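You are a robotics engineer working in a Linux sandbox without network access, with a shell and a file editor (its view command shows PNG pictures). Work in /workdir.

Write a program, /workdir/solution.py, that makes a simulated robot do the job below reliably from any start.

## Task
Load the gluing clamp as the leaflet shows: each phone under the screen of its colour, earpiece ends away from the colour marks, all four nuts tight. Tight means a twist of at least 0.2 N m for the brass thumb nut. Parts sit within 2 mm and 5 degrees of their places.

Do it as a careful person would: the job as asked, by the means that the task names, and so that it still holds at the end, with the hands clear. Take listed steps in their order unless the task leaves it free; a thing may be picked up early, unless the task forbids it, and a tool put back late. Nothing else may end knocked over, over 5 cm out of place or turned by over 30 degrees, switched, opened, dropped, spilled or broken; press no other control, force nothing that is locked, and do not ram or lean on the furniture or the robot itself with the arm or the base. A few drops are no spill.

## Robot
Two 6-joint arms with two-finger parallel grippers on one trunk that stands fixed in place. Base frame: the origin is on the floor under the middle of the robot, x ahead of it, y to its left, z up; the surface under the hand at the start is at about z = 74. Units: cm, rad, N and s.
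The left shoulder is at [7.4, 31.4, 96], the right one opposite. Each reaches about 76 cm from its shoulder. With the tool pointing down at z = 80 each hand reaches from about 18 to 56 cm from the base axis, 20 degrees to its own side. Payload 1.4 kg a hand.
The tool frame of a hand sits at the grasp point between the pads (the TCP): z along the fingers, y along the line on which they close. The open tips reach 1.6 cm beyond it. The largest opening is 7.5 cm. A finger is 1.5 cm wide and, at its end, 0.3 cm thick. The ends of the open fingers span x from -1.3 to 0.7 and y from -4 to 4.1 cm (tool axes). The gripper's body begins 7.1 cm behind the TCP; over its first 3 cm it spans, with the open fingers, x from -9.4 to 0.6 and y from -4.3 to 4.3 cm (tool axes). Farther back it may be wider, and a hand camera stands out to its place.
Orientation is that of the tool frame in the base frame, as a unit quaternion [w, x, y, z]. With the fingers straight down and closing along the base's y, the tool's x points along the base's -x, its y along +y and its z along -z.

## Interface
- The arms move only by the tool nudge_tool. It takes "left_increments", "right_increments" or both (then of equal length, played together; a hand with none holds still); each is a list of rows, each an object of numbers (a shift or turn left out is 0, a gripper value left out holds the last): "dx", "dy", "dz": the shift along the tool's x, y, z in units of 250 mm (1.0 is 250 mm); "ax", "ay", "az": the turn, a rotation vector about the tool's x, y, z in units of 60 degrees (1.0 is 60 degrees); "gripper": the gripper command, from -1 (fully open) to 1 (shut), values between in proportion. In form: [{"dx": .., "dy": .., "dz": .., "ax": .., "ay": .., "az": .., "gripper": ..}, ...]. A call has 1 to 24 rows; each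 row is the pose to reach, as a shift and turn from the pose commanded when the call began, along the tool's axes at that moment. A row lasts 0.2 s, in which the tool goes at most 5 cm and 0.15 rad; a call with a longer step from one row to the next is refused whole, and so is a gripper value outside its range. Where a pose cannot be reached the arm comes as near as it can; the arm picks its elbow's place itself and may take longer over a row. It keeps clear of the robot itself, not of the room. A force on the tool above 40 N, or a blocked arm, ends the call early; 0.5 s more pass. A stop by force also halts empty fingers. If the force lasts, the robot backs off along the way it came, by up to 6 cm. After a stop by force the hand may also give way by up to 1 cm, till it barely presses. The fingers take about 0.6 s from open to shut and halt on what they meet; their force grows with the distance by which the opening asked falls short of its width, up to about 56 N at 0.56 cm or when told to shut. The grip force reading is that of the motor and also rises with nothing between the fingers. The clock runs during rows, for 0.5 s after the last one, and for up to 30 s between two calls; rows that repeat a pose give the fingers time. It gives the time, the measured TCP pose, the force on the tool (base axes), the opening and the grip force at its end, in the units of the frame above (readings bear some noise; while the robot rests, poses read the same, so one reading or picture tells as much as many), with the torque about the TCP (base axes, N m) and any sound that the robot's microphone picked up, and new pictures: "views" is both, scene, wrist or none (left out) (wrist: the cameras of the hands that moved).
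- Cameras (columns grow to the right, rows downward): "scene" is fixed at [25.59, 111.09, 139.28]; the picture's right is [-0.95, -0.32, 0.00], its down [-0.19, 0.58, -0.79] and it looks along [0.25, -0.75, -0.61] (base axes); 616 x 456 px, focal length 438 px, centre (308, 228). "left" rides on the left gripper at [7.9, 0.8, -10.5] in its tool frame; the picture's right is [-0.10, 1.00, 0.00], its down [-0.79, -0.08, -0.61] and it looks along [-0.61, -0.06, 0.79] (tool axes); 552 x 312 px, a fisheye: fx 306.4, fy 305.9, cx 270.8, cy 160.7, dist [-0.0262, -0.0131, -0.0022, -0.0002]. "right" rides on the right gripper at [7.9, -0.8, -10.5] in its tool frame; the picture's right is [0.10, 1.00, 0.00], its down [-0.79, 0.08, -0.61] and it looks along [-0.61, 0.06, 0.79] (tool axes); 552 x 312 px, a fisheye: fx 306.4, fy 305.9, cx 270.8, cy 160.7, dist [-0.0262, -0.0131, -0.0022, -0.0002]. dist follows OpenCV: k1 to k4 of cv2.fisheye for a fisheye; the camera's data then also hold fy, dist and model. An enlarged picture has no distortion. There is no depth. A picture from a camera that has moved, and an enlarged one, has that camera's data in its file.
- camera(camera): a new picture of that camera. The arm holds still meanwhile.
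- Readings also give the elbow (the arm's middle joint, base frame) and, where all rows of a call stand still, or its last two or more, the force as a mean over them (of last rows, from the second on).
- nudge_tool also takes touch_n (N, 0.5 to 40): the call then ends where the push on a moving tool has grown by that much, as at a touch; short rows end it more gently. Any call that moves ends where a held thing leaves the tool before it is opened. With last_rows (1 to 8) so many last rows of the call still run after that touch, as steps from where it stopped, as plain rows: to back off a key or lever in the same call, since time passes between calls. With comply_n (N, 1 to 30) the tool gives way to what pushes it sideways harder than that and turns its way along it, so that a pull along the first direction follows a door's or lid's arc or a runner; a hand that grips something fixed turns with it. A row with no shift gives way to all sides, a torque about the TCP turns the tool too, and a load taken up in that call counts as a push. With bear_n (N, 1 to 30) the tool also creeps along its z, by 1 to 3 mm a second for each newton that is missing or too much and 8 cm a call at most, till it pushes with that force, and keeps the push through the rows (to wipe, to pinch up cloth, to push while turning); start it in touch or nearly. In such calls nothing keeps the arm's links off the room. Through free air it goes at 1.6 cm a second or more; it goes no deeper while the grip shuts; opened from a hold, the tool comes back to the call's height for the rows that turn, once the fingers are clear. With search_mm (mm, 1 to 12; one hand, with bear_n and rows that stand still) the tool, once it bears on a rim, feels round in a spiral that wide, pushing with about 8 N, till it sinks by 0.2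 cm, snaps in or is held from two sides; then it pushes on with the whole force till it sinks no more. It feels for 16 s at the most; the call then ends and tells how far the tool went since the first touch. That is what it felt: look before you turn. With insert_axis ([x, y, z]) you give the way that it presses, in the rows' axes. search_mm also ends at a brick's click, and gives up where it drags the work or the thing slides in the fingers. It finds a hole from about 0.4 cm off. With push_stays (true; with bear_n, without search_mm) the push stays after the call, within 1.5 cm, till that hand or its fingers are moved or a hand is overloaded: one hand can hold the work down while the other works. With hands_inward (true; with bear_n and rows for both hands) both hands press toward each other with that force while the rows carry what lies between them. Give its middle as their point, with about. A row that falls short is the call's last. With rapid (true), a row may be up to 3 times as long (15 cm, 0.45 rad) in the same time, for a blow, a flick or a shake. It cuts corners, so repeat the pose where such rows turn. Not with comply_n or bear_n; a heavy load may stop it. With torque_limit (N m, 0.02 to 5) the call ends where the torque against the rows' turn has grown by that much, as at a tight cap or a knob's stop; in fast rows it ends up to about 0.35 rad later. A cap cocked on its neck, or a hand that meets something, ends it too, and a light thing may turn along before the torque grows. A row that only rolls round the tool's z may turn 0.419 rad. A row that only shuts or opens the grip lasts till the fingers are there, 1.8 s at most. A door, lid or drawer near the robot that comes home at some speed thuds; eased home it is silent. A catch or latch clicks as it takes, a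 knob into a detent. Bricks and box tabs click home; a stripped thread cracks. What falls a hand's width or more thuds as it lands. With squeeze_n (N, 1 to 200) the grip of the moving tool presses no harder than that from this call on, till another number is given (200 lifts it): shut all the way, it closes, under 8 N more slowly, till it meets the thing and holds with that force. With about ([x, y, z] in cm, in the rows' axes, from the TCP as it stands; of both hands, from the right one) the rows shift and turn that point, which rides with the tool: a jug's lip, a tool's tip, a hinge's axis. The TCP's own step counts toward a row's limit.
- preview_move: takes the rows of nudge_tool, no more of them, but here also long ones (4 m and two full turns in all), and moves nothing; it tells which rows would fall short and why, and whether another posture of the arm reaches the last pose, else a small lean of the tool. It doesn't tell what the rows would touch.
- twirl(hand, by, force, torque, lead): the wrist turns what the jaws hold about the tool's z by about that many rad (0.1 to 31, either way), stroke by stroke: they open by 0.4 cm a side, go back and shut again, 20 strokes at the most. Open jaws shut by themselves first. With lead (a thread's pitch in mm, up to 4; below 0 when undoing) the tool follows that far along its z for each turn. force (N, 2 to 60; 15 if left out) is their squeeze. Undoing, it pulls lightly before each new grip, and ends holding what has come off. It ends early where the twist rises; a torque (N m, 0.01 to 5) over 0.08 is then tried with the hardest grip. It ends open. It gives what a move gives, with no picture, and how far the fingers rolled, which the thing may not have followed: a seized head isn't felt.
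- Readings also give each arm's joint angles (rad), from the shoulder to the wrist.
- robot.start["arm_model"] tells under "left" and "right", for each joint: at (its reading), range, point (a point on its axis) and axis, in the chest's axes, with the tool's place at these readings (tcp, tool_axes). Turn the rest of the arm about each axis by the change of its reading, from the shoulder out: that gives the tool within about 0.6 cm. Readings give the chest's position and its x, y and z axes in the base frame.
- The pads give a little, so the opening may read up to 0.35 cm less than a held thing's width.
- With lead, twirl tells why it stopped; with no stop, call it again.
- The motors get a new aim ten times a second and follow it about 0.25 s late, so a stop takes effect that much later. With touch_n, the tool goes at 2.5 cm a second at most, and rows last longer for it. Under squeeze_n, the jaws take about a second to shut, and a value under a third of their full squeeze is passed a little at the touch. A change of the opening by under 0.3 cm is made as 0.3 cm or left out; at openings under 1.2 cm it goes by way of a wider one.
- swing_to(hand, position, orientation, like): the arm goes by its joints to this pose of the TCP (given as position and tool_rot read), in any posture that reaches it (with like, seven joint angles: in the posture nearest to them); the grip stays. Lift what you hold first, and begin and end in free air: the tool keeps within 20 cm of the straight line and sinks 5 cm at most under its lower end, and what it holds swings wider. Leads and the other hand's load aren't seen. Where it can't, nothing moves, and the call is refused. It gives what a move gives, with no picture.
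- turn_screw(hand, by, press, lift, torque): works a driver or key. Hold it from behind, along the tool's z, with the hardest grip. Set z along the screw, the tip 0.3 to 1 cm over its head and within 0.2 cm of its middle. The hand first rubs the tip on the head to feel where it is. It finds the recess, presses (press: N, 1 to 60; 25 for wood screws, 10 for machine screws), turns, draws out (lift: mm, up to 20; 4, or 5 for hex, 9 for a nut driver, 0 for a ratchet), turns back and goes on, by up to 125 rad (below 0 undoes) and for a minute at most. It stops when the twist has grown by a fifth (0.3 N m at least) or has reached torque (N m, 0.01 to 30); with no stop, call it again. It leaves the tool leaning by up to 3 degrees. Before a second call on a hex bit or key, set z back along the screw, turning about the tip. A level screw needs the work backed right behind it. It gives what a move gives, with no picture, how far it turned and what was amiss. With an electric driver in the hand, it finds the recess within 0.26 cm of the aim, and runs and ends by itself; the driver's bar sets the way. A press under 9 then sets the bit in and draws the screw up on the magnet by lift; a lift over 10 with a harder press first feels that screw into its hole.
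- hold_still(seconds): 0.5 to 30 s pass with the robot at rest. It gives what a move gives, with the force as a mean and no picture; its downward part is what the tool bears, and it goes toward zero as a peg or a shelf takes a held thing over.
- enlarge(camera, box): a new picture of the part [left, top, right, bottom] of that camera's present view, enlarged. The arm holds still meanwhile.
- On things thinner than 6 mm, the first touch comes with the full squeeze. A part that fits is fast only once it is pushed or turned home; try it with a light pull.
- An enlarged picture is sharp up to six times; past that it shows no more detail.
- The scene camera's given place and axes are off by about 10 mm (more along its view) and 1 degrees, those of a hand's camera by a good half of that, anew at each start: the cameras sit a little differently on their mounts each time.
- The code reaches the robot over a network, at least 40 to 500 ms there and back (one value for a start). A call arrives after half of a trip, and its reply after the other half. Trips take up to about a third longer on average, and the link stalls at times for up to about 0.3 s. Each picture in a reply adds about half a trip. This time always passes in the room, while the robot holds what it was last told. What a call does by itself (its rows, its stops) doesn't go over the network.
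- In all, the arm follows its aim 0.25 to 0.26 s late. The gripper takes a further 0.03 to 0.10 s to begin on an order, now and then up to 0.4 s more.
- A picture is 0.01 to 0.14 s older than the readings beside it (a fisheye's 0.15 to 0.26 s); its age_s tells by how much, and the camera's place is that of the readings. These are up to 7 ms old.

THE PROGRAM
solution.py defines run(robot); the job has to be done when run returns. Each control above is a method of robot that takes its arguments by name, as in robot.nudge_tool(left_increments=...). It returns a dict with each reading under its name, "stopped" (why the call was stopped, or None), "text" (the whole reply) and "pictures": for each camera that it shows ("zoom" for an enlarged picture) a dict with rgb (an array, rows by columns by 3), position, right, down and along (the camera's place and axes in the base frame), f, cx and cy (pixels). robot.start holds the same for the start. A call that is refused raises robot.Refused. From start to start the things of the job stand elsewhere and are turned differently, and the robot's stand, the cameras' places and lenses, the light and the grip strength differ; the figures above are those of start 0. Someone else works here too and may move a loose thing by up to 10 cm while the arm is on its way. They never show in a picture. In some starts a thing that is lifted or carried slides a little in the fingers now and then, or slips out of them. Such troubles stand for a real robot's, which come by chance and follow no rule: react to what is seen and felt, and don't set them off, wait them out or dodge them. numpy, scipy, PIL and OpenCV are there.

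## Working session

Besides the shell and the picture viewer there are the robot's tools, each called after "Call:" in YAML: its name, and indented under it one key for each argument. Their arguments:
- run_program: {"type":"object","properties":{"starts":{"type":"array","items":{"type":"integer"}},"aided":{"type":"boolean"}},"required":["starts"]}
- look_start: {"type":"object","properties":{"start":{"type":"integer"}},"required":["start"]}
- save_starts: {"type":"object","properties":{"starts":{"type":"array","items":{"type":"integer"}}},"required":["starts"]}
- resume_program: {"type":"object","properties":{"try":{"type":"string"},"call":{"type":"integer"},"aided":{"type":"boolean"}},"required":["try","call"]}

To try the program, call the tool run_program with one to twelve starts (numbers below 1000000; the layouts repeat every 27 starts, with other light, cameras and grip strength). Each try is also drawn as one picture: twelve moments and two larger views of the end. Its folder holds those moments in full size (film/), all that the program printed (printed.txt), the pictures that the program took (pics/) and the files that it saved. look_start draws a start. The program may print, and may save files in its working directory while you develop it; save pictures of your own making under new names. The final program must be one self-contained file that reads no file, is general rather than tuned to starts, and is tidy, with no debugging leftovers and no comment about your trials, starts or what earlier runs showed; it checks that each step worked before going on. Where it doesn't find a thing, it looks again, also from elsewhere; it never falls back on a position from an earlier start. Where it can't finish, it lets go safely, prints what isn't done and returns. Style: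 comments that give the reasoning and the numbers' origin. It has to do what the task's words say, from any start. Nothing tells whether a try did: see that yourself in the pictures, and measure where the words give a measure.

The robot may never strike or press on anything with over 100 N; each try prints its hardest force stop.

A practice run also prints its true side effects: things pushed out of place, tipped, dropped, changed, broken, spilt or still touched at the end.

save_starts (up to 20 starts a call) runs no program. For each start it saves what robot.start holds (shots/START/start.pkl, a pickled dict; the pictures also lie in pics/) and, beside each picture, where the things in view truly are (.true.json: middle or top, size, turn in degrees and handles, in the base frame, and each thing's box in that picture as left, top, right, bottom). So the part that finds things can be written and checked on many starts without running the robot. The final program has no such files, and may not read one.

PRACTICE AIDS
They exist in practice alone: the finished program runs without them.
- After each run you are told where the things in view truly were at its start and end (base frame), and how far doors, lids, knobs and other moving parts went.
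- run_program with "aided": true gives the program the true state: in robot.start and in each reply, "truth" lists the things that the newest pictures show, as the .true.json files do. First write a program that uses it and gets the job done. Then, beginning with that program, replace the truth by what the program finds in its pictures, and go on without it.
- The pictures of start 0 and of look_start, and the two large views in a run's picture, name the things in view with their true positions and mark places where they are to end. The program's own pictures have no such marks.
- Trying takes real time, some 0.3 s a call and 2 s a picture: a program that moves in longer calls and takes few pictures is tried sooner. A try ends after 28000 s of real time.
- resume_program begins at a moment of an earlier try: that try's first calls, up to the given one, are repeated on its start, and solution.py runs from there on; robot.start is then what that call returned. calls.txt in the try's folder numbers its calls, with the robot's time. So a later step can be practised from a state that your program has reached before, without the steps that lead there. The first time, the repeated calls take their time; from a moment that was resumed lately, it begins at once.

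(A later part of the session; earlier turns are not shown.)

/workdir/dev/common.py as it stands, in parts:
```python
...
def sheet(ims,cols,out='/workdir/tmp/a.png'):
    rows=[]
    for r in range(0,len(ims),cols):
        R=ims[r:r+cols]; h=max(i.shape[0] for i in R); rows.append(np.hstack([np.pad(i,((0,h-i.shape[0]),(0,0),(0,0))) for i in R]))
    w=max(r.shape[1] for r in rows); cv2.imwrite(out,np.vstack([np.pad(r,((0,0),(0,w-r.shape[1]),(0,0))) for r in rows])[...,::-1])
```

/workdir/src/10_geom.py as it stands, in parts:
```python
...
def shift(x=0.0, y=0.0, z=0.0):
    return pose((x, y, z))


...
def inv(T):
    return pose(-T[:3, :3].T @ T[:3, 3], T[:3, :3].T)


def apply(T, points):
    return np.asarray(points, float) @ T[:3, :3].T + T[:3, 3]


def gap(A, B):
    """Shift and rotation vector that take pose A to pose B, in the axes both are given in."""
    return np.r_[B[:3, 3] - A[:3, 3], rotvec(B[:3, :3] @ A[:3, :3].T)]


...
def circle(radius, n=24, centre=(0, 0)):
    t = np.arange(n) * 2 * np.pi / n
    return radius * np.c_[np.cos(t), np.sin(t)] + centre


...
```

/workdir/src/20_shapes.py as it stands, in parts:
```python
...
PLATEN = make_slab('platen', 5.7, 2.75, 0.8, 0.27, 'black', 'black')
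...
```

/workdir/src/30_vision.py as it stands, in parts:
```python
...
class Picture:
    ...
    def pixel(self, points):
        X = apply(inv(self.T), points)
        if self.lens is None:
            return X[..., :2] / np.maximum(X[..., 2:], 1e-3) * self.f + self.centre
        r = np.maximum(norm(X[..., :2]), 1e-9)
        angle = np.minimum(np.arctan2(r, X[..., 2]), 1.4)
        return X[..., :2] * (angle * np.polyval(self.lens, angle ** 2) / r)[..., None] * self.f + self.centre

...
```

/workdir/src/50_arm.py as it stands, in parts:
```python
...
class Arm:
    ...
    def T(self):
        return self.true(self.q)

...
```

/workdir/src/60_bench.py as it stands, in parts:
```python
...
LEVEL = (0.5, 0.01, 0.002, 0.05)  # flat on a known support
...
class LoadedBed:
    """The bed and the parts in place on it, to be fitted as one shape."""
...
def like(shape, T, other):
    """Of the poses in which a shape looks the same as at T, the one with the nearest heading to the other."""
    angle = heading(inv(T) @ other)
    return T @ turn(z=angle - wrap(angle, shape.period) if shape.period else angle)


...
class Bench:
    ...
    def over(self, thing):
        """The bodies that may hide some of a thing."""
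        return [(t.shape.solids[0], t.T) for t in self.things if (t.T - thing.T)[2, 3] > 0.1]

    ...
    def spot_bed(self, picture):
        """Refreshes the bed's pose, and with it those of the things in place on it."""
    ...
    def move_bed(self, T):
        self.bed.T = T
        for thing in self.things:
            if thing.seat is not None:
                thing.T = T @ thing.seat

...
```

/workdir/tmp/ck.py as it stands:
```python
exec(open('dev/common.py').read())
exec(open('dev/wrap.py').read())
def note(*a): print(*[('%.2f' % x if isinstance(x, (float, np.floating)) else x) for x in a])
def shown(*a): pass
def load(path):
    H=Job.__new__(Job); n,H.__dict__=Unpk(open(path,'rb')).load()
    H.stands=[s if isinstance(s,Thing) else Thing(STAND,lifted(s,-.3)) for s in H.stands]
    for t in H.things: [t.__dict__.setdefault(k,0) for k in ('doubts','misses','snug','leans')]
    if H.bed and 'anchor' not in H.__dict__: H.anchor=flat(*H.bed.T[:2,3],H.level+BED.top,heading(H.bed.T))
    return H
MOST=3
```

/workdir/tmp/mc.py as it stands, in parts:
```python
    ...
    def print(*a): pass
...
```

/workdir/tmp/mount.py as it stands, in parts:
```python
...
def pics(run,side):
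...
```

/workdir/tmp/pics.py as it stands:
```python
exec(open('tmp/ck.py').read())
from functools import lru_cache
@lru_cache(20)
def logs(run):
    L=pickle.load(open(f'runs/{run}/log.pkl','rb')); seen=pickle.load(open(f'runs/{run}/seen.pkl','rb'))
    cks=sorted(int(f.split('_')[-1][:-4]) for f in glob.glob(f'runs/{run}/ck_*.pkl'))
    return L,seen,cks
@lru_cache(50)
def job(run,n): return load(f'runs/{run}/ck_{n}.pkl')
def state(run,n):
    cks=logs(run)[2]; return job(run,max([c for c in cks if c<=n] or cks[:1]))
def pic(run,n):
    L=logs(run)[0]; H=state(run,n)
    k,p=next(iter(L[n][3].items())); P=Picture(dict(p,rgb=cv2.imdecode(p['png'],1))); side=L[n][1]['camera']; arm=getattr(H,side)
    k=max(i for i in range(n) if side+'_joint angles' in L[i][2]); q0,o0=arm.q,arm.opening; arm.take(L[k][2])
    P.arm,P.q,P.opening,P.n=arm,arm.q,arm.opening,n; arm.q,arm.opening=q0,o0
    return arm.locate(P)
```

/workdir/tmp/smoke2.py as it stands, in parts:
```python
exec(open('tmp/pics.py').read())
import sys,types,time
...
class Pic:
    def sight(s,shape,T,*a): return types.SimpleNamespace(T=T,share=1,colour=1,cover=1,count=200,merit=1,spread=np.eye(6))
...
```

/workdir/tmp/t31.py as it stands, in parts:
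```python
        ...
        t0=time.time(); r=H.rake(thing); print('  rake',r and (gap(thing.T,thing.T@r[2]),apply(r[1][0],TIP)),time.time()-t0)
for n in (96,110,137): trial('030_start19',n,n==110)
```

View /workdir/tmp/a.png

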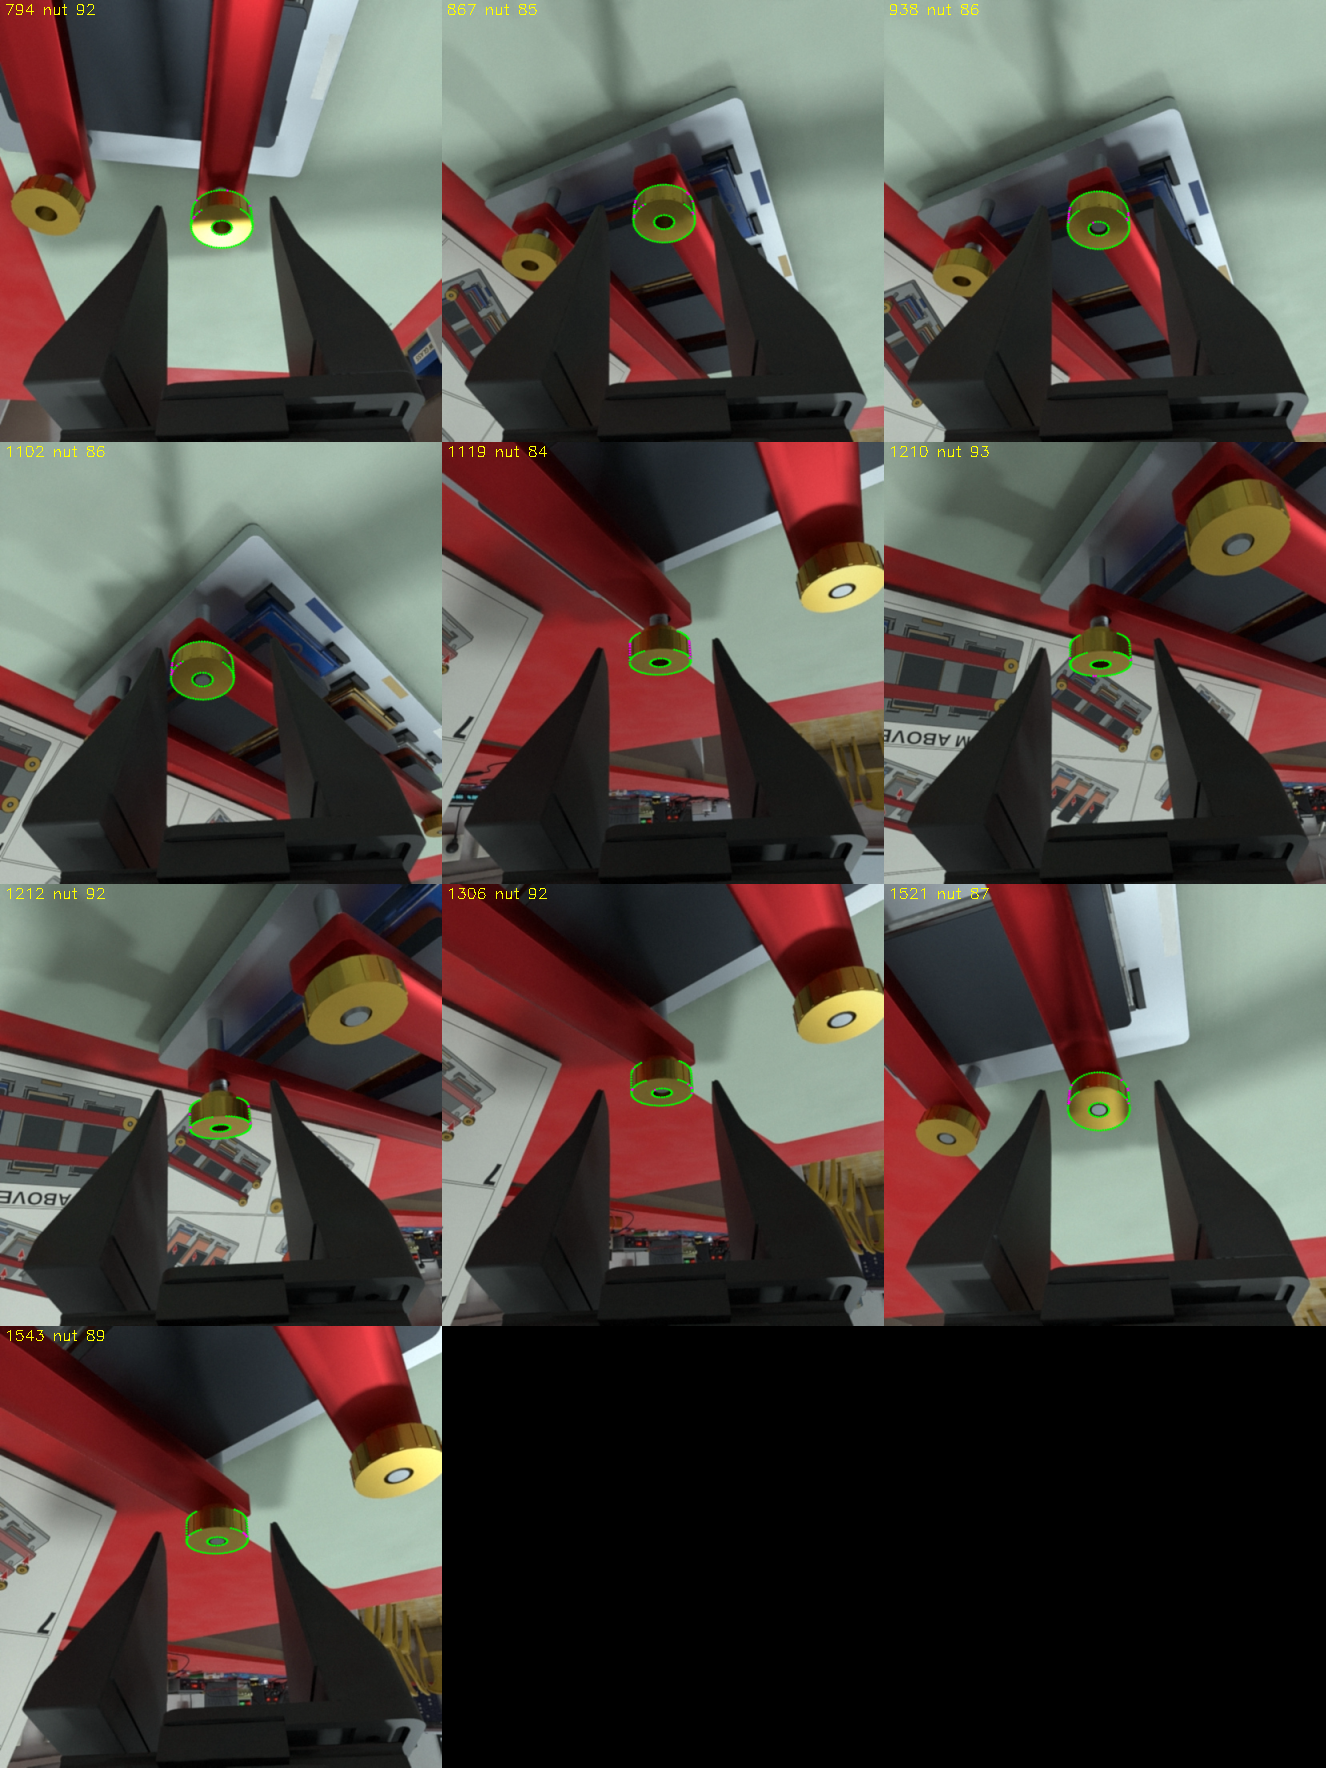

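```bash
cd /workdir && cat > tmp/v45.py <<'E'
exec(open('tmp/pics.py').read())
run=sys.argv[1]; L=logs(run)[0]; ims=[]
for n in map(int,sys.argv[2:]):
    n=next(i for i in range(n,n+9) if L[i][3])
    P=pic(run,n); H=state(run,n)
    H.move_bed(H.anchor); ok=H.spot_bed(P)
    # rectify onto the vertical plane u=-5.7 and a top view
    im=P.rgb.copy()
    c=P.pixel(apply(H.bed.T,np.array([-5.7,0,1.8])))
    for t in H.things:
        if t.shape is PLATEN:
            for z in (0,-0.8):
                pts=P.pixel(apply(H.bed.T@shift(0,round(t.seat[1,3]/8.4)*8.4,2.52+z),np.array([(-5.7,-2.5,0),(-5.7,2.5,0)])))
                for a in pts: cv2.circle(im,tuple(int(v) for v in (a-.5)*16),10,(0,255,0),-1,cv2.LINE_AA,4)
    x,y=c.astype(int); x=np.clip(x,90,552-90); y=np.clip(y,90,552-90)
    im=cv2.resize(im[y-90:y+90,x-90:x+90],None,fx=3,fy=3,interpolation=cv2.INTER_CUBIC)
    im=(255*(im/255.)**0.6).astype(np.uint8)
    cv2.putText(im,f'{n} {ok}',(4,14),0,.5,(255,255,0),1); ims.append(im)
sheet(ims,3)
E
timeout 200 python3 tmp/v45.py 031_start45 972 975 1018 1062 1102 1532 | tail -12 | cut -c1-200
```

```text
  bed 0.56 371 [-0.08 -0.52  0.03 -0.00  0.01 -0.01] [0.01 0.02 0.02] [-0.08 -0.52  0.03 -0.00  0.01 -0.01]
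  bed 0.60 366 [-0.15 -0.18 -0.00 -0.00  0.01 -0.00] [0.01 0.02 0.02] [-0.15 -0.18 -0.00 -0.00  0.01 -0.00]
  bed 0.56 367 [-0.11 -0.49  0.01 -0.00  0.00 -0.01] [0.01 0.02 0.02] [-0.11 -0.49  0.01 -0.00  0.00 -0.01]
  bed 0.59 373 [-0.11 -0.52  0.01 -0.00  0.00 -0.01] [0.01 0.02 0.02] [-0.11 -0.52  0.01 -0.00  0.00 -0.01]
  bed 0.59 356 [-0.12 -0.50 -0.03 -0.00  0.01 -0.01] [0.01 0.02 0.02] [-0.12 -0.50 -0.03 -0.00  0.01 -0.01]
  bed 0.53 349 [-0.17 -0.53 -0.03 -0.00  0.01 -0.01] [0.01 0.02 0.02] [-0.17 -0.53 -0.03 -0.00  0.01 -0.01]
```

View /workdir/tmp/a.png

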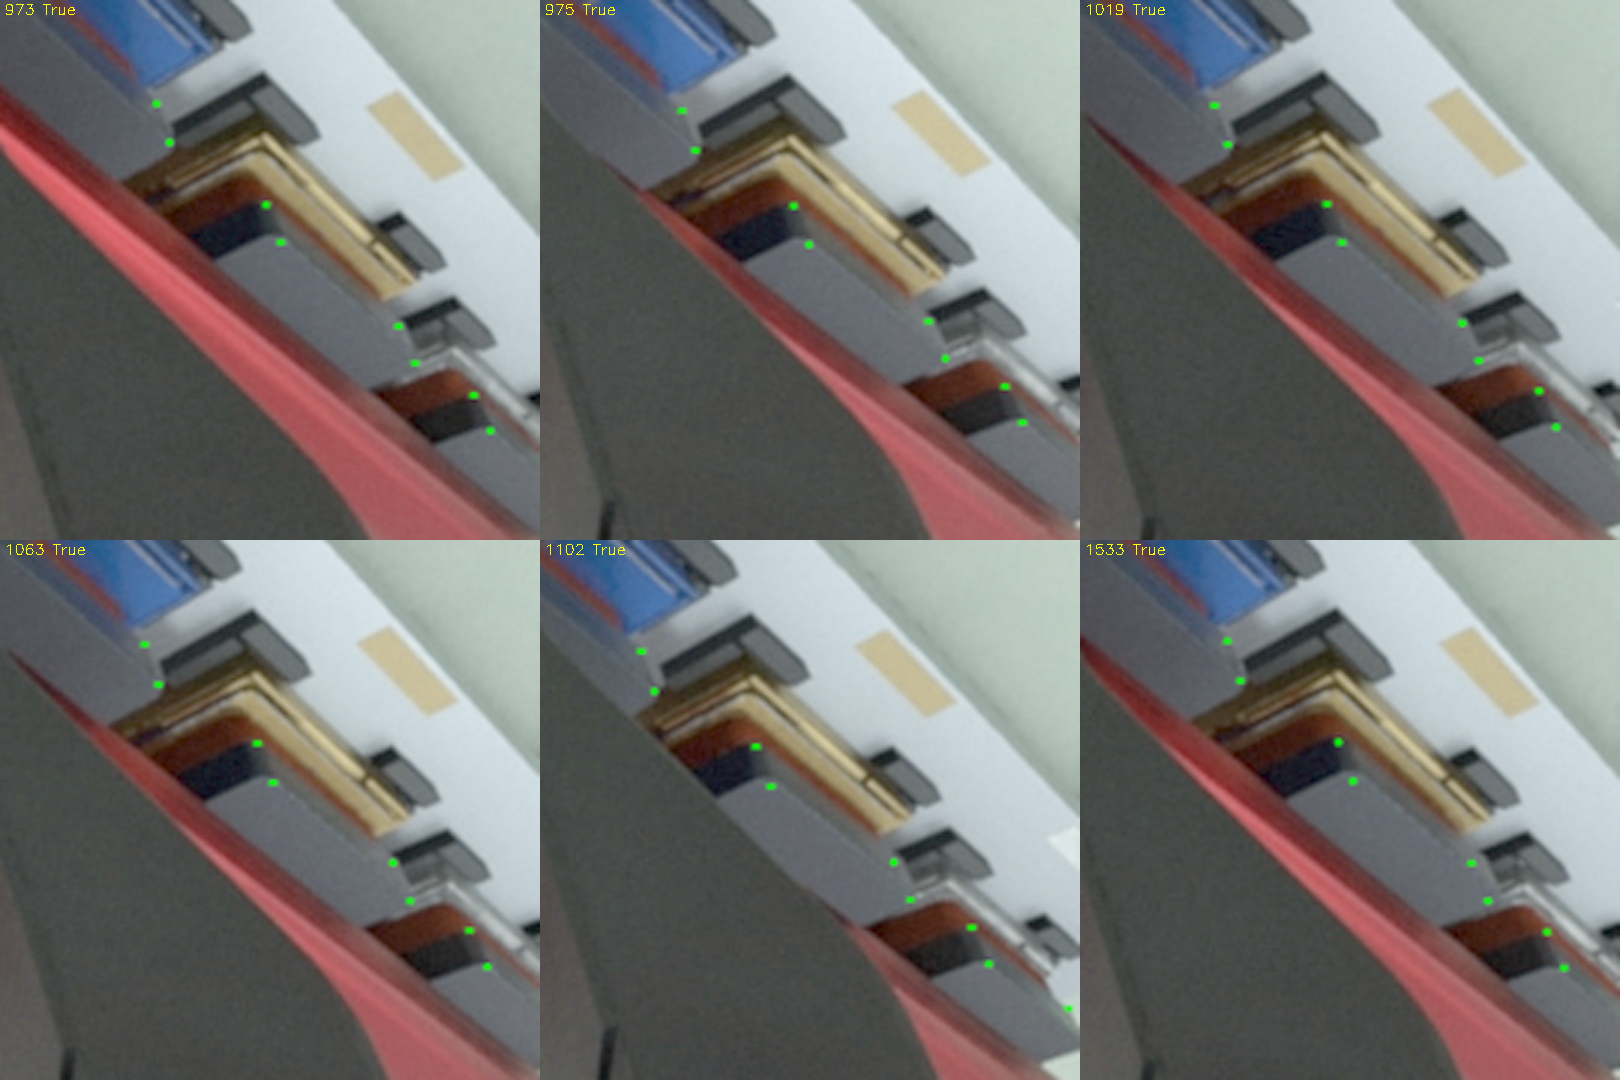

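```bash
cd /workdir && cat > tmp/v46.py <<'E'
exec(open('tmp/pics.py').read())
import re,io,contextlib
run=sys.argv[1]; L=logs(run)[0]; ims=[]
txt=open(f'runs/{run}/notes.txt').read()
st=[(int(m[1]),float(m[2]),float(m[3])) for m in re.finditer(r'\[(\d+) \d+\] STROKE \[ *(\S+) +(\S+) ',txt)]
for n,u,v in st:
    if u>0 or v>0: continue
    pp=[i for i in range(n+1,n+14) if L[i][3]]
    if len(pp)<2: continue
    n=pp[1]
    P=pic(run,n); H=state(run,n)
    with contextlib.redirect_stdout(io.StringIO()):
        H.move_bed(H.anchor); ok=H.spot_bed(P)
    sh=LoadedBed(H.things); sh.outlined=sh.outlined[:1]
    b=P.sight(sh,H.bed.T,0.3,(0.5,0.3,0.015,0.03)); H.move_bed(b.T)
    out=[]
    for t in sorted([t for t in H.things if t.shape is PLATEN],key=lambda t:-t.seat[1,3]):
        seat=shift(0,round(t.seat[1,3]/8.4)*8.4,2.52)
        s=P.sight(PLATEN,H.bed.T@like(PLATEN,seat,t.seat),0.3,LEVEL,H.over(t))
        g=gap(seat,like(PLATEN,inv(H.bed.T)@s.T,seat))
        out.append('%5.2f %5.2f %4.1f (%2d %.2f)'%(g[0],g[1],g[5]*57,s.count,s.share))
    print(run,n,'bed %.2f %d'%(b.share,b.count),' | '.join(out))
E
for s in 45 26 50 52 46 49; do timeout 250 python3 tmp/v46.py 031_start$s; done 2>&1 | cut -c1-200 > tmp/o1.txt & for s in 43 120 48 59 63; do timeout 250 python3 tmp/v46.py 031_start$s; done 2>&1 | cut -c1-200 > tmp/o2.txt; wait; cat tmp/o1.txt tmp/o2.txt
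```

```text
031_start45 867 bed 0.52 112  0.00  0.08  0.1 ( 8 0.67) | -0.00 -0.04  0.1 (26 0.60) |  0.02  0.03 -0.0 (21 0.66)
031_start45 973 bed 0.55 165 -0.21  0.07 -0.8 (12 0.86) | -0.05 -0.02 -0.4 (46 0.72) | -0.01  0.02 -0.1 (63 0.78)
031_start45 1019 bed 0.58 180  0.02  0.13  0.2 (14 0.78) | -0.06 -0.01 -0.6 (43 0.65) | -0.01  0.03 -0.1 (54 0.73)
031_start45 1063 bed 0.56 170  0.04  0.12 -0.3 (15 0.94) | -0.06 -0.02 -0.6 (42 0.65) | -0.01  0.03 -0.1 (59 0.80)
031_start45 1102 bed 0.62 206  0.03  0.11  0.2 (20 0.87) | -0.12 -0.04 -0.4 (46 0.72) | -0.01 -0.01 -0.0 (31 0.78)
031_start45 1533 bed 0.58 176  0.11  0.16  0.3 (16 0.94) | -0.18  0.03  0.3 (41 0.64) | -0.02  0.02  0.1 (51 0.65)
031_start26 1335 bed 0.77 129 -0.00 -0.00  0.0 ( 0 0.00) |  0.00 -0.07  0.2 (13 0.62) |  0.09 -0.03 -0.5 (65 0.87)
031_start26 1459 bed 0.70 102  0.00 -0.00  0.0 ( 0 0.00) |  0.00 -0.12 -0.1 ( 9 0.50) |  0.09 -0.01 -0.0 (68 0.81)
031_start26 1499 bed 0.74 107  0.00 -0.00  0.0 ( 0 0.00) |  0.00 -0.12  0.5 ( 9 0.50) |  0.09 -0.03 -0.3 (72 0.86)
031_start26 1541 bed 0.73 106  0.00  0.00  0.0 ( 0 0.00) |  0.00 -0.10  0.2 ( 9 0.50) |  0.10 -0.05 -0.6 (70 0.83)
031_start26 1580 bed 0.69 100  0.00 -0.00  0.0 ( 0 0.00) |  0.00 -0.12 -0.1 ( 9 0.50) |  0.09 -0.02 -0.2 (69 0.82)
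031_start26 1601 bed 0.69 75 -0.00 -0.00  0.0 ( 0 0.00) |  0.00 -0.05  0.0 (11 0.58) |  0.08 -0.01 -0.2 (71 0.87)
031_start26 2091 bed 0.74 107  0.00 -0.00  0.0 ( 0 0.00) |  0.00 -0.11  0.3 ( 8 0.44) |  0.15 -0.03 -0.2 (71 0.84)
031_start50 1077 bed 0.77 134  0.00  0.00  0.0 ( 0 0.00) | -0.00 -0.04 -0.5 (10 0.50) | -0.02 -0.07  0.3 (63 0.77)
031_start50 1189 bed 0.69 112  0.00  0.00  0.0 ( 0 0.00) |  0.00 -0.00  0.0 ( 0 0.00) | -0.03  0.01  0.2 (49 0.54)
031_start50 1229 bed 0.72 119  0.00  0.00  0.0 ( 0 0.00) |  0.00  0.00  0.0 ( 0 0.00) | -0.03 -0.08  0.1 (59 0.68)
031_start50 1275 bed 0.82 134  0.00 -0.00  0.0 ( 0 0.00) | -0.00 -0.05 -0.8 ( 5 0.31) |  0.01 -0.02  0.7 (53 0.65)
031_start50 1318 bed 0.74 123  0.00 -0.00  0.0 ( 0 0.00) |  0.00  0.00  0.0 ( 0 0.00) | -0.01 -0.09 -0.2 (63 0.77)
031_start50 1353 bed 0.69 117  0.00 -0.00  0.0 ( 0 0.00) | -0.00 -0.00  0.0 ( 0 0.00) | -0.01 -0.06  0.4 (60 0.68)
031_start50 1790 bed 0.68 114  0.00  0.00  0.0 ( 0 0.00) | -0.00  0.00  0.0 ( 0 0.00) | -0.01 -0.03  0.8 (53 0.61)
031_start52 1086 bed 0.86 166  0.00 -0.00  0.0 ( 0 0.00) |  0.00 -0.05 -1.1 (21 0.70) | -0.02 -0.04  0.2 (53 0.74)
031_start52 1200 bed 0.78 123  0.00  0.00  0.0 ( 0 0.00) | -0.00  0.03  0.6 (11 0.65) | -0.00 -0.08 -0.6 (67 0.85)
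031_start52 1242 bed 0.78 120  0.00 -0.00  0.0 ( 0 0.00) | -0.00  0.02  0.2 (10 0.56) |  0.00 -0.07 -0.7 (68 0.86)
031_start52 1289 bed 0.74 117 -0.00 -0.00  0.0 ( 0 0.00) |  0.00  0.00  0.4 ( 9 0.53) |  0.00 -0.09 -0.9 (67 0.84)
031_start52 1332 bed 0.79 127  0.00  0.00  0.0 ( 0 0.00) | -0.00  0.01  0.4 (10 0.56) |  0.01 -0.09 -0.9 (71 0.88)
031_start52 1354 bed 0.72 118  0.00 -0.00  0.0 ( 0 0.00) |  0.00  0.00  0.8 (11 0.65) |  0.02 -0.10 -0.7 (68 0.85)
031_start52 1852 bed 0.78 127  0.00 -0.00  0.0 ( 0 0.00) |  0.00 -0.01  0.6 (11 0.65) |  0.13 -0.04 -0.1 (64 0.82)
031_start52 1903 bed 0.77 116  0.00  0.00  0.0 ( 0 0.00) |  0.00 -0.00  0.5 (10 0.59) |  0.12 -0.05 -0.3 (66 0.81)
031_start46 1068 bed 0.71 192  0.00  0.00  0.0 ( 0 0.00) | -0.00 -0.02  0.1 (38 0.69) | -0.01  0.04  0.0 (55 0.72)
031_start46 1166 bed 0.79 166 -0.00  0.00  0.0 ( 0 0.00) |  0.01  0.05  0.8 (11 0.31) |  0.02 -0.01 -0.3 (48 0.69)
031_start46 1210 bed 0.75 157  0.00  0.00  0.0 ( 0 0.00) | -0.00  0.05  0.9 (13 0.35) |  0.01 -0.01 -0.3 (45 0.64)
031_start46 1254 bed 0.78 162  0.00  0.00  0.0 ( 0 0.00) |  0.02  0.00  0.4 (17 0.46) |  0.02 -0.00 -0.2 (47 0.68)
031_start46 1621 bed 0.72 150  0.00  0.00  0.0 ( 0 0.00) |  0.11  0.07  1.2 (18 0.47) |  0.13 -0.01 -0.3 (39 0.58)
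031_start49 981 bed 0.76 169  0.00 -0.03  0.1 ( 6 0.40) |  0.02  0.01 -0.7 (32 0.65) | -0.01  0.12  0.3 (49 0.84)
031_start49 1073 bed 0.75 161 -0.00  0.01 -0.1 ( 2 0.20) |  0.06  0.00 -0.8 (21 0.54) | -0.00  0.10  0.1 (41 0.71)
031_start49 1116 bed 0.78 165  0.00 -0.01  0.0 ( 3 0.27) |  0.05 -0.01 -0.9 (24 0.62) | -0.00  0.09  0.0 (39 0.67)
031_start49 1159 bed 0.73 159 -0.00  0.01  0.0 ( 1 0.11) |  0.06 -0.01 -0.8 (23 0.61) | -0.00  0.09  0.1 (42 0.71)
031_start49 1629 bed 0.74 160  0.00 -0.03 -0.0 ( 2 0.22) |  0.14 -0.00 -0.9 (22 0.55) |  0.09  0.08  0.2 (40 0.70)
031_start43 981 bed 0.66 170  0.00 -0.00  0.0 ( 0 0.00) | -0.00 -0.01 -0.2 (15 1.00) | -0.14  0.01  0.0 (53 0.72)
031_start43 1077 bed 0.76 142  0.00 -0.00  0.0 ( 0 0.00) | -0.02  0.05 -0.1 (12 0.71) | -0.03  0.00  0.0 (59 0.81)
031_start43 1121 bed 0.73 135 -0.00  0.00  0.0 ( 0 0.00) |  0.00 -0.03 -0.6 (19 0.95) | -0.02 -0.00  0.1 (64 0.83)
031_start43 1166 bed 0.74 139  0.00  0.00  0.0 ( 0 0.00) |  0.06  0.03 -0.2 (16 0.84) |  0.04 -0.01  0.2 (57 0.79)
031_start43 1470 bed 0.75 138 -0.00  0.00  0.0 ( 0 0.00) |  0.10 -0.00 -0.6 (11 0.73) |  0.05  0.00  0.2 (56 0.77)
031_start120 994 bed 0.84 139  0.00  0.00  0.0 ( 0 0.00) | -0.00  0.02  0.6 ( 8 0.47) | -0.03  0.06  0.9 (59 0.65)
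031_start120 1118 bed 0.82 130 -0.00 -0.00  0.0 ( 0 0.00) |  0.00 -0.17 -0.1 ( 3 0.18) | -0.06 -0.02 -0.5 (59 0.86)
031_start120 1161 bed 0.79 126 -0.00  0.00  0.0 ( 0 0.00) | -0.00 -0.20 -0.7 ( 4 0.25) | -0.05 -0.02 -0.6 (60 0.86)
031_start120 1204 bed 0.81 128  0.00 -0.00  0.0 ( 0 0.00) | -0.00 -0.17 -0.6 ( 3 0.19) | -0.05 -0.02 -0.6 (60 0.86)
031_start120 1239 bed 0.85 137  0.00  0.00  0.0 ( 0 0.00) |  0.00  0.03 -0.7 ( 5 0.29) | -0.05 -0.01 -0.5 (59 0.86)
031_start120 1259 bed 0.82 128  0.00 -0.00  0.0 ( 0 0.00) | -0.00 -0.22 -0.2 ( 5 0.29) | -0.04 -0.01 -0.5 (60 0.83)
031_start120 1812 bed 0.79 124  0.00  0.00  0.0 ( 0 0.00) | -0.00  0.00  0.0 ( 0 0.00) |  0.03 -0.00 -0.2 (60 0.87)
031_start48 1117 bed 0.61 140  0.00 -0.00  0.0 ( 0 0.00) | -0.00  0.05 -0.0 (28 0.82) |  0.00  0.00 -0.3 (15 0.47)
031_start48 1225 bed 0.32 58  0.00  0.00  0.0 ( 0 0.00) | -0.36  0.01 -0.2 (27 0.93) | -0.35 -0.04 -0.7 (49 0.60)
031_start48 1269 bed 0.53 95  0.00 -0.00  0.0 ( 0 0.00) | -0.09  0.05  0.1 (24 0.86) | -0.15  0.01 -0.2 (44 0.54)
031_start48 1313 bed 0.36 67  0.00  0.00  0.0 ( 0 0.00) | -0.22  0.01 -0.2 ( 8 0.26) | -0.08  0.01 -0.2 (26 0.34)
031_start48 1349 bed 0.48 85  0.00 -0.00  0.0 ( 0 0.00) | -0.05 -0.00  0.0 (25 0.89) | -0.13 -0.02 -0.1 (45 0.54)
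031_start48 1704 bed 0.34 63 -0.00 -0.00  0.0 ( 0 0.00) | -0.18 -0.02 -0.2 ( 6 0.18) | -0.07 -0.02 -0.7 (31 0.37)
031_start59 858 bed 0.63 188 -0.00  0.19  0.4 (12 0.86) | -0.15  0.04 -0.6 (32 0.54) |  0.03  0.04 -0.1 (56 0.73)
031_start59 954 bed 0.76 148  0.00 -0.00  0.0 ( 0 0.00) |  0.01 -0.03 -0.8 (25 0.96) |  0.03  0.01 -0.3 (56 0.79)
031_start59 998 bed 0.76 149 -0.00 -0.00  0.0 ( 0 0.00) |  0.01 -0.03 -0.7 (25 1.00) |  0.03 -0.00 -0.3 (56 0.79)
031_start59 1042 bed 0.74 148  0.00  0.00  0.0 ( 0 0.00) |  0.02 -0.02 -0.8 (25 0.96) |  0.04  0.00 -0.3 (52 0.73)
031_start59 1079 bed 0.71 137  0.00  0.00  0.0 ( 0 0.00) |  0.06 -0.02 -0.3 (25 0.96) |  0.07 -0.04 -0.4 (51 0.74)
031_start59 1461 bed 0.71 140  0.00  0.00  0.0 ( 0 0.00) |  0.08 -0.04 -0.7 (23 0.96) |  0.06 -0.01 -0.4 (50 0.74)
031_start63 860 bed 0.50 95  0.00  0.06 -0.1 ( 8 0.73) | -0.00  0.09  0.1 (21 0.49) | -0.02  0.05 -0.1 (15 0.52)
031_start63 956 bed 0.62 155  0.00  0.00  0.0 ( 0 0.00) | -0.09  0.06 -0.2 (36 0.60) | -0.05  0.06 -0.1 (60 0.76)
031_start63 1000 bed 0.61 159 -0.00 -0.00  0.0 ( 0 0.00) | -0.09  0.04 -0.1 (36 0.61) | -0.04  0.04 -0.2 (57 0.78)
031_start63 1044 bed 0.62 162  0.00 -0.00  0.0 ( 0 0.00) | -0.08  0.06 -0.2 (39 0.67) | -0.03  0.04 -0.1 (55 0.77)
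031_start63 1082 bed 0.64 166  0.00 -0.00  0.0 ( 0 0.00) | -0.06  0.03 -0.0 (39 0.67) | -0.01  0.04 -0.0 (57 0.78)
031_start63 1501 bed 0.61 156  0.00 -0.00  0.0 ( 0 0.00) | -0.20  0.07 -0.1 (28 0.45) |  0.06  0.04 -0.2 (64 0.80)
```

```bash
cd /workdir && (for s in 14 15 16 17 18 19; do timeout 250 python3 tmp/v46.py 030_start$s; done 2>&1 | cut -c1-200 > tmp/o1.txt & for s in 20 21 22 23 24 25; do timeout 250 python3 tmp/v46.py 030_start$s; done 2>&1 | cut -c1-200 > tmp/o2.txt; wait); cat tmp/o1.txt tmp/o2.txt | sed 's/030_start//' | cut -c1-130
```

```text
15 988 bed 0.84 205 -0.00 -0.01 -0.3 (16 0.89) | -0.04  0.09 -0.5 (38 0.69) |  0.00  0.02 -0.3 (50 0.74)
15 1266 bed 0.81 179 -0.00  0.02 -0.0 ( 4 0.50) |  0.01  0.05 -0.5 (27 0.66) |  0.00  0.03 -0.1 (48 0.76)
15 1360 bed 0.81 170  0.00 -0.02  0.0 ( 5 0.56) | -0.00  0.05 -0.5 (24 0.63) |  0.01  0.05  0.1 (48 0.77)
15 1451 bed 0.82 176 -0.00  0.02  0.0 ( 3 0.33) |  0.02  0.03 -0.9 (23 0.59) |  0.02  0.03 -0.1 (48 0.77)
15 1541 bed 0.81 171 -0.00  0.04  0.0 ( 3 0.33) |  0.06  0.04 -0.4 (21 0.60) |  0.07  0.01  0.1 (44 0.72)
15 1586 bed 0.81 170  0.00 -0.03 -0.1 ( 1 0.10) |  0.06  0.04 -0.5 (22 0.61) |  0.08 -0.01 -0.1 (44 0.72)
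16 945 bed 0.57 172 -0.17 -0.08  0.1 (12 0.75) | -0.18 -0.03 -0.3 (48 0.80) | -0.13  0.01 -0.1 (42 0.54)
16 1191 bed 0.69 134 -0.00 -0.00  0.0 ( 0 0.00) | -0.04  0.02  0.6 (24 0.86) | -0.00 -0.01 -0.2 (56 0.77)
16 1279 bed 0.71 141 -0.00  0.00  0.0 ( 0 0.00) | -0.02 -0.05 -0.1 (22 0.79) | -0.01 -0.01 -0.2 (54 0.75)
16 1369 bed 0.71 141  0.00  0.00  0.0 ( 0 0.00) | -0.01 -0.08 -0.4 (20 0.77) | -0.00 -0.02 -0.3 (52 0.73)
16 1452 bed 0.71 135  0.00  0.00  0.0 ( 0 0.00) | -0.12 -0.01  0.9 (16 0.62) | -0.20 -0.01 -0.2 (37 0.49)
16 1473 bed 0.73 139  0.00 -0.00  0.0 ( 0 0.00) | -0.10  0.00  0.8 (16 0.59) | -0.19 -0.02 -0.3 (42 0.55)
17 848 bed 0.51 149  0.00  0.00  0.0 ( 0 0.00) | -0.00  0.08 -0.0 (23 1.00) | -0.12  0.05 -0.1 (45 0.65)
17 1094 bed 0.66 121  0.00  0.00  0.0 ( 0 0.00) | -0.05  0.08 -0.0 (26 0.96) | -0.00  0.04 -0.1 (67 0.91)
17 1187 bed 0.64 119 -0.00  0.00  0.0 ( 0 0.00) | -0.04  0.03 -0.2 (27 0.93) | -0.01  0.09  0.0 (65 0.88)
17 1278 bed 0.65 118  0.00 -0.00  0.0 ( 0 0.00) | -0.04  0.07 -0.1 (23 0.96) | -0.01  0.10  0.0 (65 0.89)
17 1371 bed 0.64 117 -0.00  0.00  0.0 ( 0 0.00) | -0.00  0.07 -0.1 (22 0.88) |  0.02  0.09  0.1 (63 0.85)
17 1398 bed 0.66 120  0.00  0.00  0.0 ( 0 0.00) | -0.00  0.05 -0.1 (22 0.96) |  0.02  0.08  0.1 (59 0.83)
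18 1248 bed 0.62 114  0.00  0.09  0.3 (12 1.00) | -0.00  0.10  0.5 (29 0.67) | -0.00 -0.05  0.2 (17 0.57)
18 1530 bed 0.60 167 -0.16  0.02 -0.4 ( 6 0.75) | -0.18  0.12 -0.0 (31 0.50) |  0.05 -0.05  0.2 (63 0.77)
18 1622 bed 0.60 168  0.00 -0.00  0.0 ( 0 0.00) | -0.18  0.09 -0.0 (30 0.52) |  0.04 -0.04  0.1 (62 0.78)
18 1716 bed 0.59 169 -0.19 -0.04 -0.3 ( 7 0.88) | -0.18  0.12 -0.1 (28 0.51) |  0.02  0.05  0.3 (57 0.85)
18 1844 bed 0.60 169 -0.20  0.03 -0.3 ( 6 0.75) | -0.12  0.09 -0.4 (28 0.51) |  0.05  0.02 -0.0 (56 0.88)
19 1188 bed 0.81 193 -0.00  0.00  0.0 ( 0 0.00) | -0.04  0.00  0.1 (41 0.77) |  0.08  0.03  0.1 (68 0.92)
19 1449 bed 0.81 158  0.00 -0.00  0.0 ( 0 0.00) | -0.05  0.10  1.3 (10 0.48) |  0.10 -0.01 -0.0 (60 0.92)
19 1539 bed 0.82 160  0.00 -0.00  0.0 ( 0 0.00) | -0.00  0.04  0.5 ( 9 0.56) |  0.10 -0.00  0.0 (63 1.00)
19 1631 bed 0.80 153  0.00  0.00  0.0 ( 0 0.00) |  0.00  0.06  0.9 (10 0.48) |  0.11 -0.01 -0.0 (62 0.97)
19 1722 bed 0.82 159  0.00  0.00  0.0 ( 0 0.00) |  0.06  0.07  1.0 ( 8 0.42) |  0.17 -0.03 -0.1 (56 0.88)
19 1755 bed 0.79 156  0.00 -0.00  0.0 ( 0 0.00) | -0.00  0.11  1.6 (11 0.42) |  0.17 -0.03 -0.1 (61 0.94)
20 804 bed 0.63 153  0.00  0.00  0.0 ( 0 0.00) |  0.00  0.06 -0.4 (22 0.96) |  0.00 -0.06  0.3 (26 0.84)
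20 1050 bed 0.69 131  0.00 -0.00  0.0 ( 0 0.00) | -0.20  0.08 -0.3 (20 0.65) |  0.00 -0.03 -0.1 (63 0.86)
20 1140 bed 0.74 138  0.00 -0.00  0.0 ( 0 0.00) | -0.20  0.10 -0.3 (19 0.66) |  0.01 -0.04 -0.1 (66 0.89)
20 1230 bed 0.70 133 -0.00 -0.00  0.0 ( 0 0.00) | -0.17  0.07 -0.2 (16 0.64) |  0.02 -0.05 -0.2 (61 0.82)
20 1309 bed 0.72 136 -0.00 -0.00  0.0 ( 0 0.00) | -0.13  0.10 -0.4 (15 0.52) |  0.07 -0.03 -0.1 (61 0.85)
21 1056 bed 0.54 121  0.00 -0.00  0.0 ( 0 0.00) |  0.00  0.01  0.0 (27 1.00) |  0.00 -0.01  0.0 (13 0.45)
21 1305 bed 0.52 109  0.00  0.00  0.0 ( 0 0.00) | -0.15 -0.03 -0.1 (25 0.58) | -0.09 -0.06 -0.4 (39 0.51)
21 1397 bed 0.57 118  0.00 -0.00  0.0 ( 0 0.00) | -0.17  0.00 -0.0 (22 0.50) | -0.10 -0.04 -0.2 (45 0.59)
21 1490 bed 0.56 122  0.00  0.00  0.0 ( 0 0.00) | -0.18 -0.01 -0.2 (22 0.46) |  0.02 -0.03 -0.1 (59 0.82)
21 1579 bed 0.55 118 -0.00  0.00  0.0 ( 0 0.00) | -0.12 -0.02  0.1 (21 0.46) | -0.05 -0.05  0.1 (38 0.51)
21 1621 bed 0.54 114  0.00 -0.00  0.0 ( 0 0.00) | -0.11 -0.03 -0.2 (22 0.48) | -0.05 -0.05  0.1 (38 0.52)
22 1021 bed 0.50 155  0.00  0.00  0.0 ( 0 0.00) | -0.00 -0.04 -0.0 (17 0.81) | -0.02  0.02 -0.1 (29 0.66)
22 1313 bed 0.66 129  0.00 -0.00  0.0 ( 0 0.00) | -0.03  0.01  0.2 (20 0.71) |  0.03 -0.00  0.0 (55 0.77)
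22 1405 bed 0.65 120  0.00 -0.00  0.0 ( 0 0.00) | -0.03  0.03  0.2 (23 0.85) |  0.04  0.01  0.1 (54 0.77)
22 1495 bed 0.65 129  0.00 -0.00  0.0 ( 0 0.00) | -0.03  0.01 -0.1 (16 0.64) |  0.04 -0.00  0.1 (64 0.89)
22 1587 bed 0.64 119  0.00 -0.00  0.0 ( 0 0.00) |  0.02  0.00 -0.2 (24 0.89) |  0.08 -0.01  0.2 (49 0.71)
22 1626 bed 0.63 119  0.00 -0.00  0.0 ( 0 0.00) |  0.00  0.03  0.2 (23 0.88) |  0.07 -0.01  0.2 (48 0.71)
23 1251 bed 0.81 123  0.00  0.00  0.0 ( 0 0.00) | -0.00  0.01  0.3 ( 9 0.47) |  0.00 -0.03  0.3 (66 0.67)
23 1663 bed 0.79 116  0.00  0.00  0.0 ( 0 0.00) | -0.00 -0.25 -0.1 ( 7 0.41) | -0.13  0.19  1.2 (64 0.84)
23 1755 bed 0.85 127 -0.00  0.00  0.0 ( 0 0.00) | -0.00 -0.19 -0.5 ( 3 0.18) | -0.03  0.16  1.8 (63 0.85)
23 1849 bed 0.81 117 -0.00  0.00  0.0 ( 0 0.00) | -0.00 -0.32 -0.3 ( 5 0.29) | -0.04  0.13  1.5 (62 0.82)
23 1936 bed 0.82 121  0.00  0.00  0.0 ( 0 0.00) | -0.00 -0.23 -1.0 ( 3 0.18) | -0.03  0.06  1.7 (71 0.89)
23 1997 bed 0.79 119  0.00 -0.00  0.0 ( 0 0.00) |  0.00 -0.05  0.1 ( 1 0.06) | -0.08  0.04  1.6 (65 0.86)
23 2074 bed 0.79 131  0.00 -0.00  0.0 ( 0 0.00) | -0.00 -0.13 -0.2 ( 6 0.35) | -0.14  0.32  2.2 (69 0.82)
24 869 bed 0.64 231 -0.02  0.03  0.9 (23 0.74) | -0.04 -0.01 -0.3 (52 0.74) | -0.03 -0.01 -0.1 (58 0.77)
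24 1123 bed 0.79 152  0.00 -0.09 -0.1 ( 7 0.78) | -0.03  0.02  0.2 (13 0.50) | -0.01  0.04  0.7 (45 0.73)
24 1215 bed 0.81 162  0.00 -0.10  0.0 (11 1.00) | -0.01 -0.03 -0.5 (12 0.46) | -0.00  0.01  0.3 (36 0.58)
24 1303 bed 0.80 162  0.00 -0.15  0.0 (10 1.00) |  0.04 -0.09 -1.0 (10 0.40) | -0.00  0.02  0.5 (46 0.74)
24 1401 bed 0.79 153  0.00 -0.12 -0.0 ( 5 0.56) |  0.04 -0.01  0.1 ( 9 0.43) |  0.04 -0.01  0.5 (43 0.70)
25 1612 bed 0.76 138  0.00  0.00  0.0 ( 0 0.00) |  0.00 -0.07  0.1 (11 0.55) |  0.10  0.18  1.0 (49 0.67)
25 1928 bed 0.69 102  0.00 -0.00  0.0 ( 0 0.00) |  0.00  0.00  0.0 ( 0 0.00) |  0.12  0.20  0.1 (41 0.53)
25 2187 bed 0.30 49  0.00 -0.00  0.0 ( 0 0.00) | -0.00 -0.05 -0.4 ( 4 0.22) | -0.12  0.06  0.2 (26 0.34)
```

```bash
cd /workdir && timeout 200 python3 tmp/v45.py 031_start63 956 1082 1501 >/dev/null; cp tmp/a.png tmp/b1.png; timeout 200 python3 tmp/v45.py 030_start20 1050 1230 1309 >/dev/null; cp tmp/a.png tmp/b2.png;  timeout 200 python3 tmp/v45.py 030_start18 1530 1716 1844 >/dev/null; python3 -c "
import cv2,numpy as np
cv2.imwrite('tmp/a.png',np.vstack([cv2.imread(f) for f in ('tmp/b1.png','tmp/b2.png','tmp/a.png')]))"
```

```text
(no output)
```

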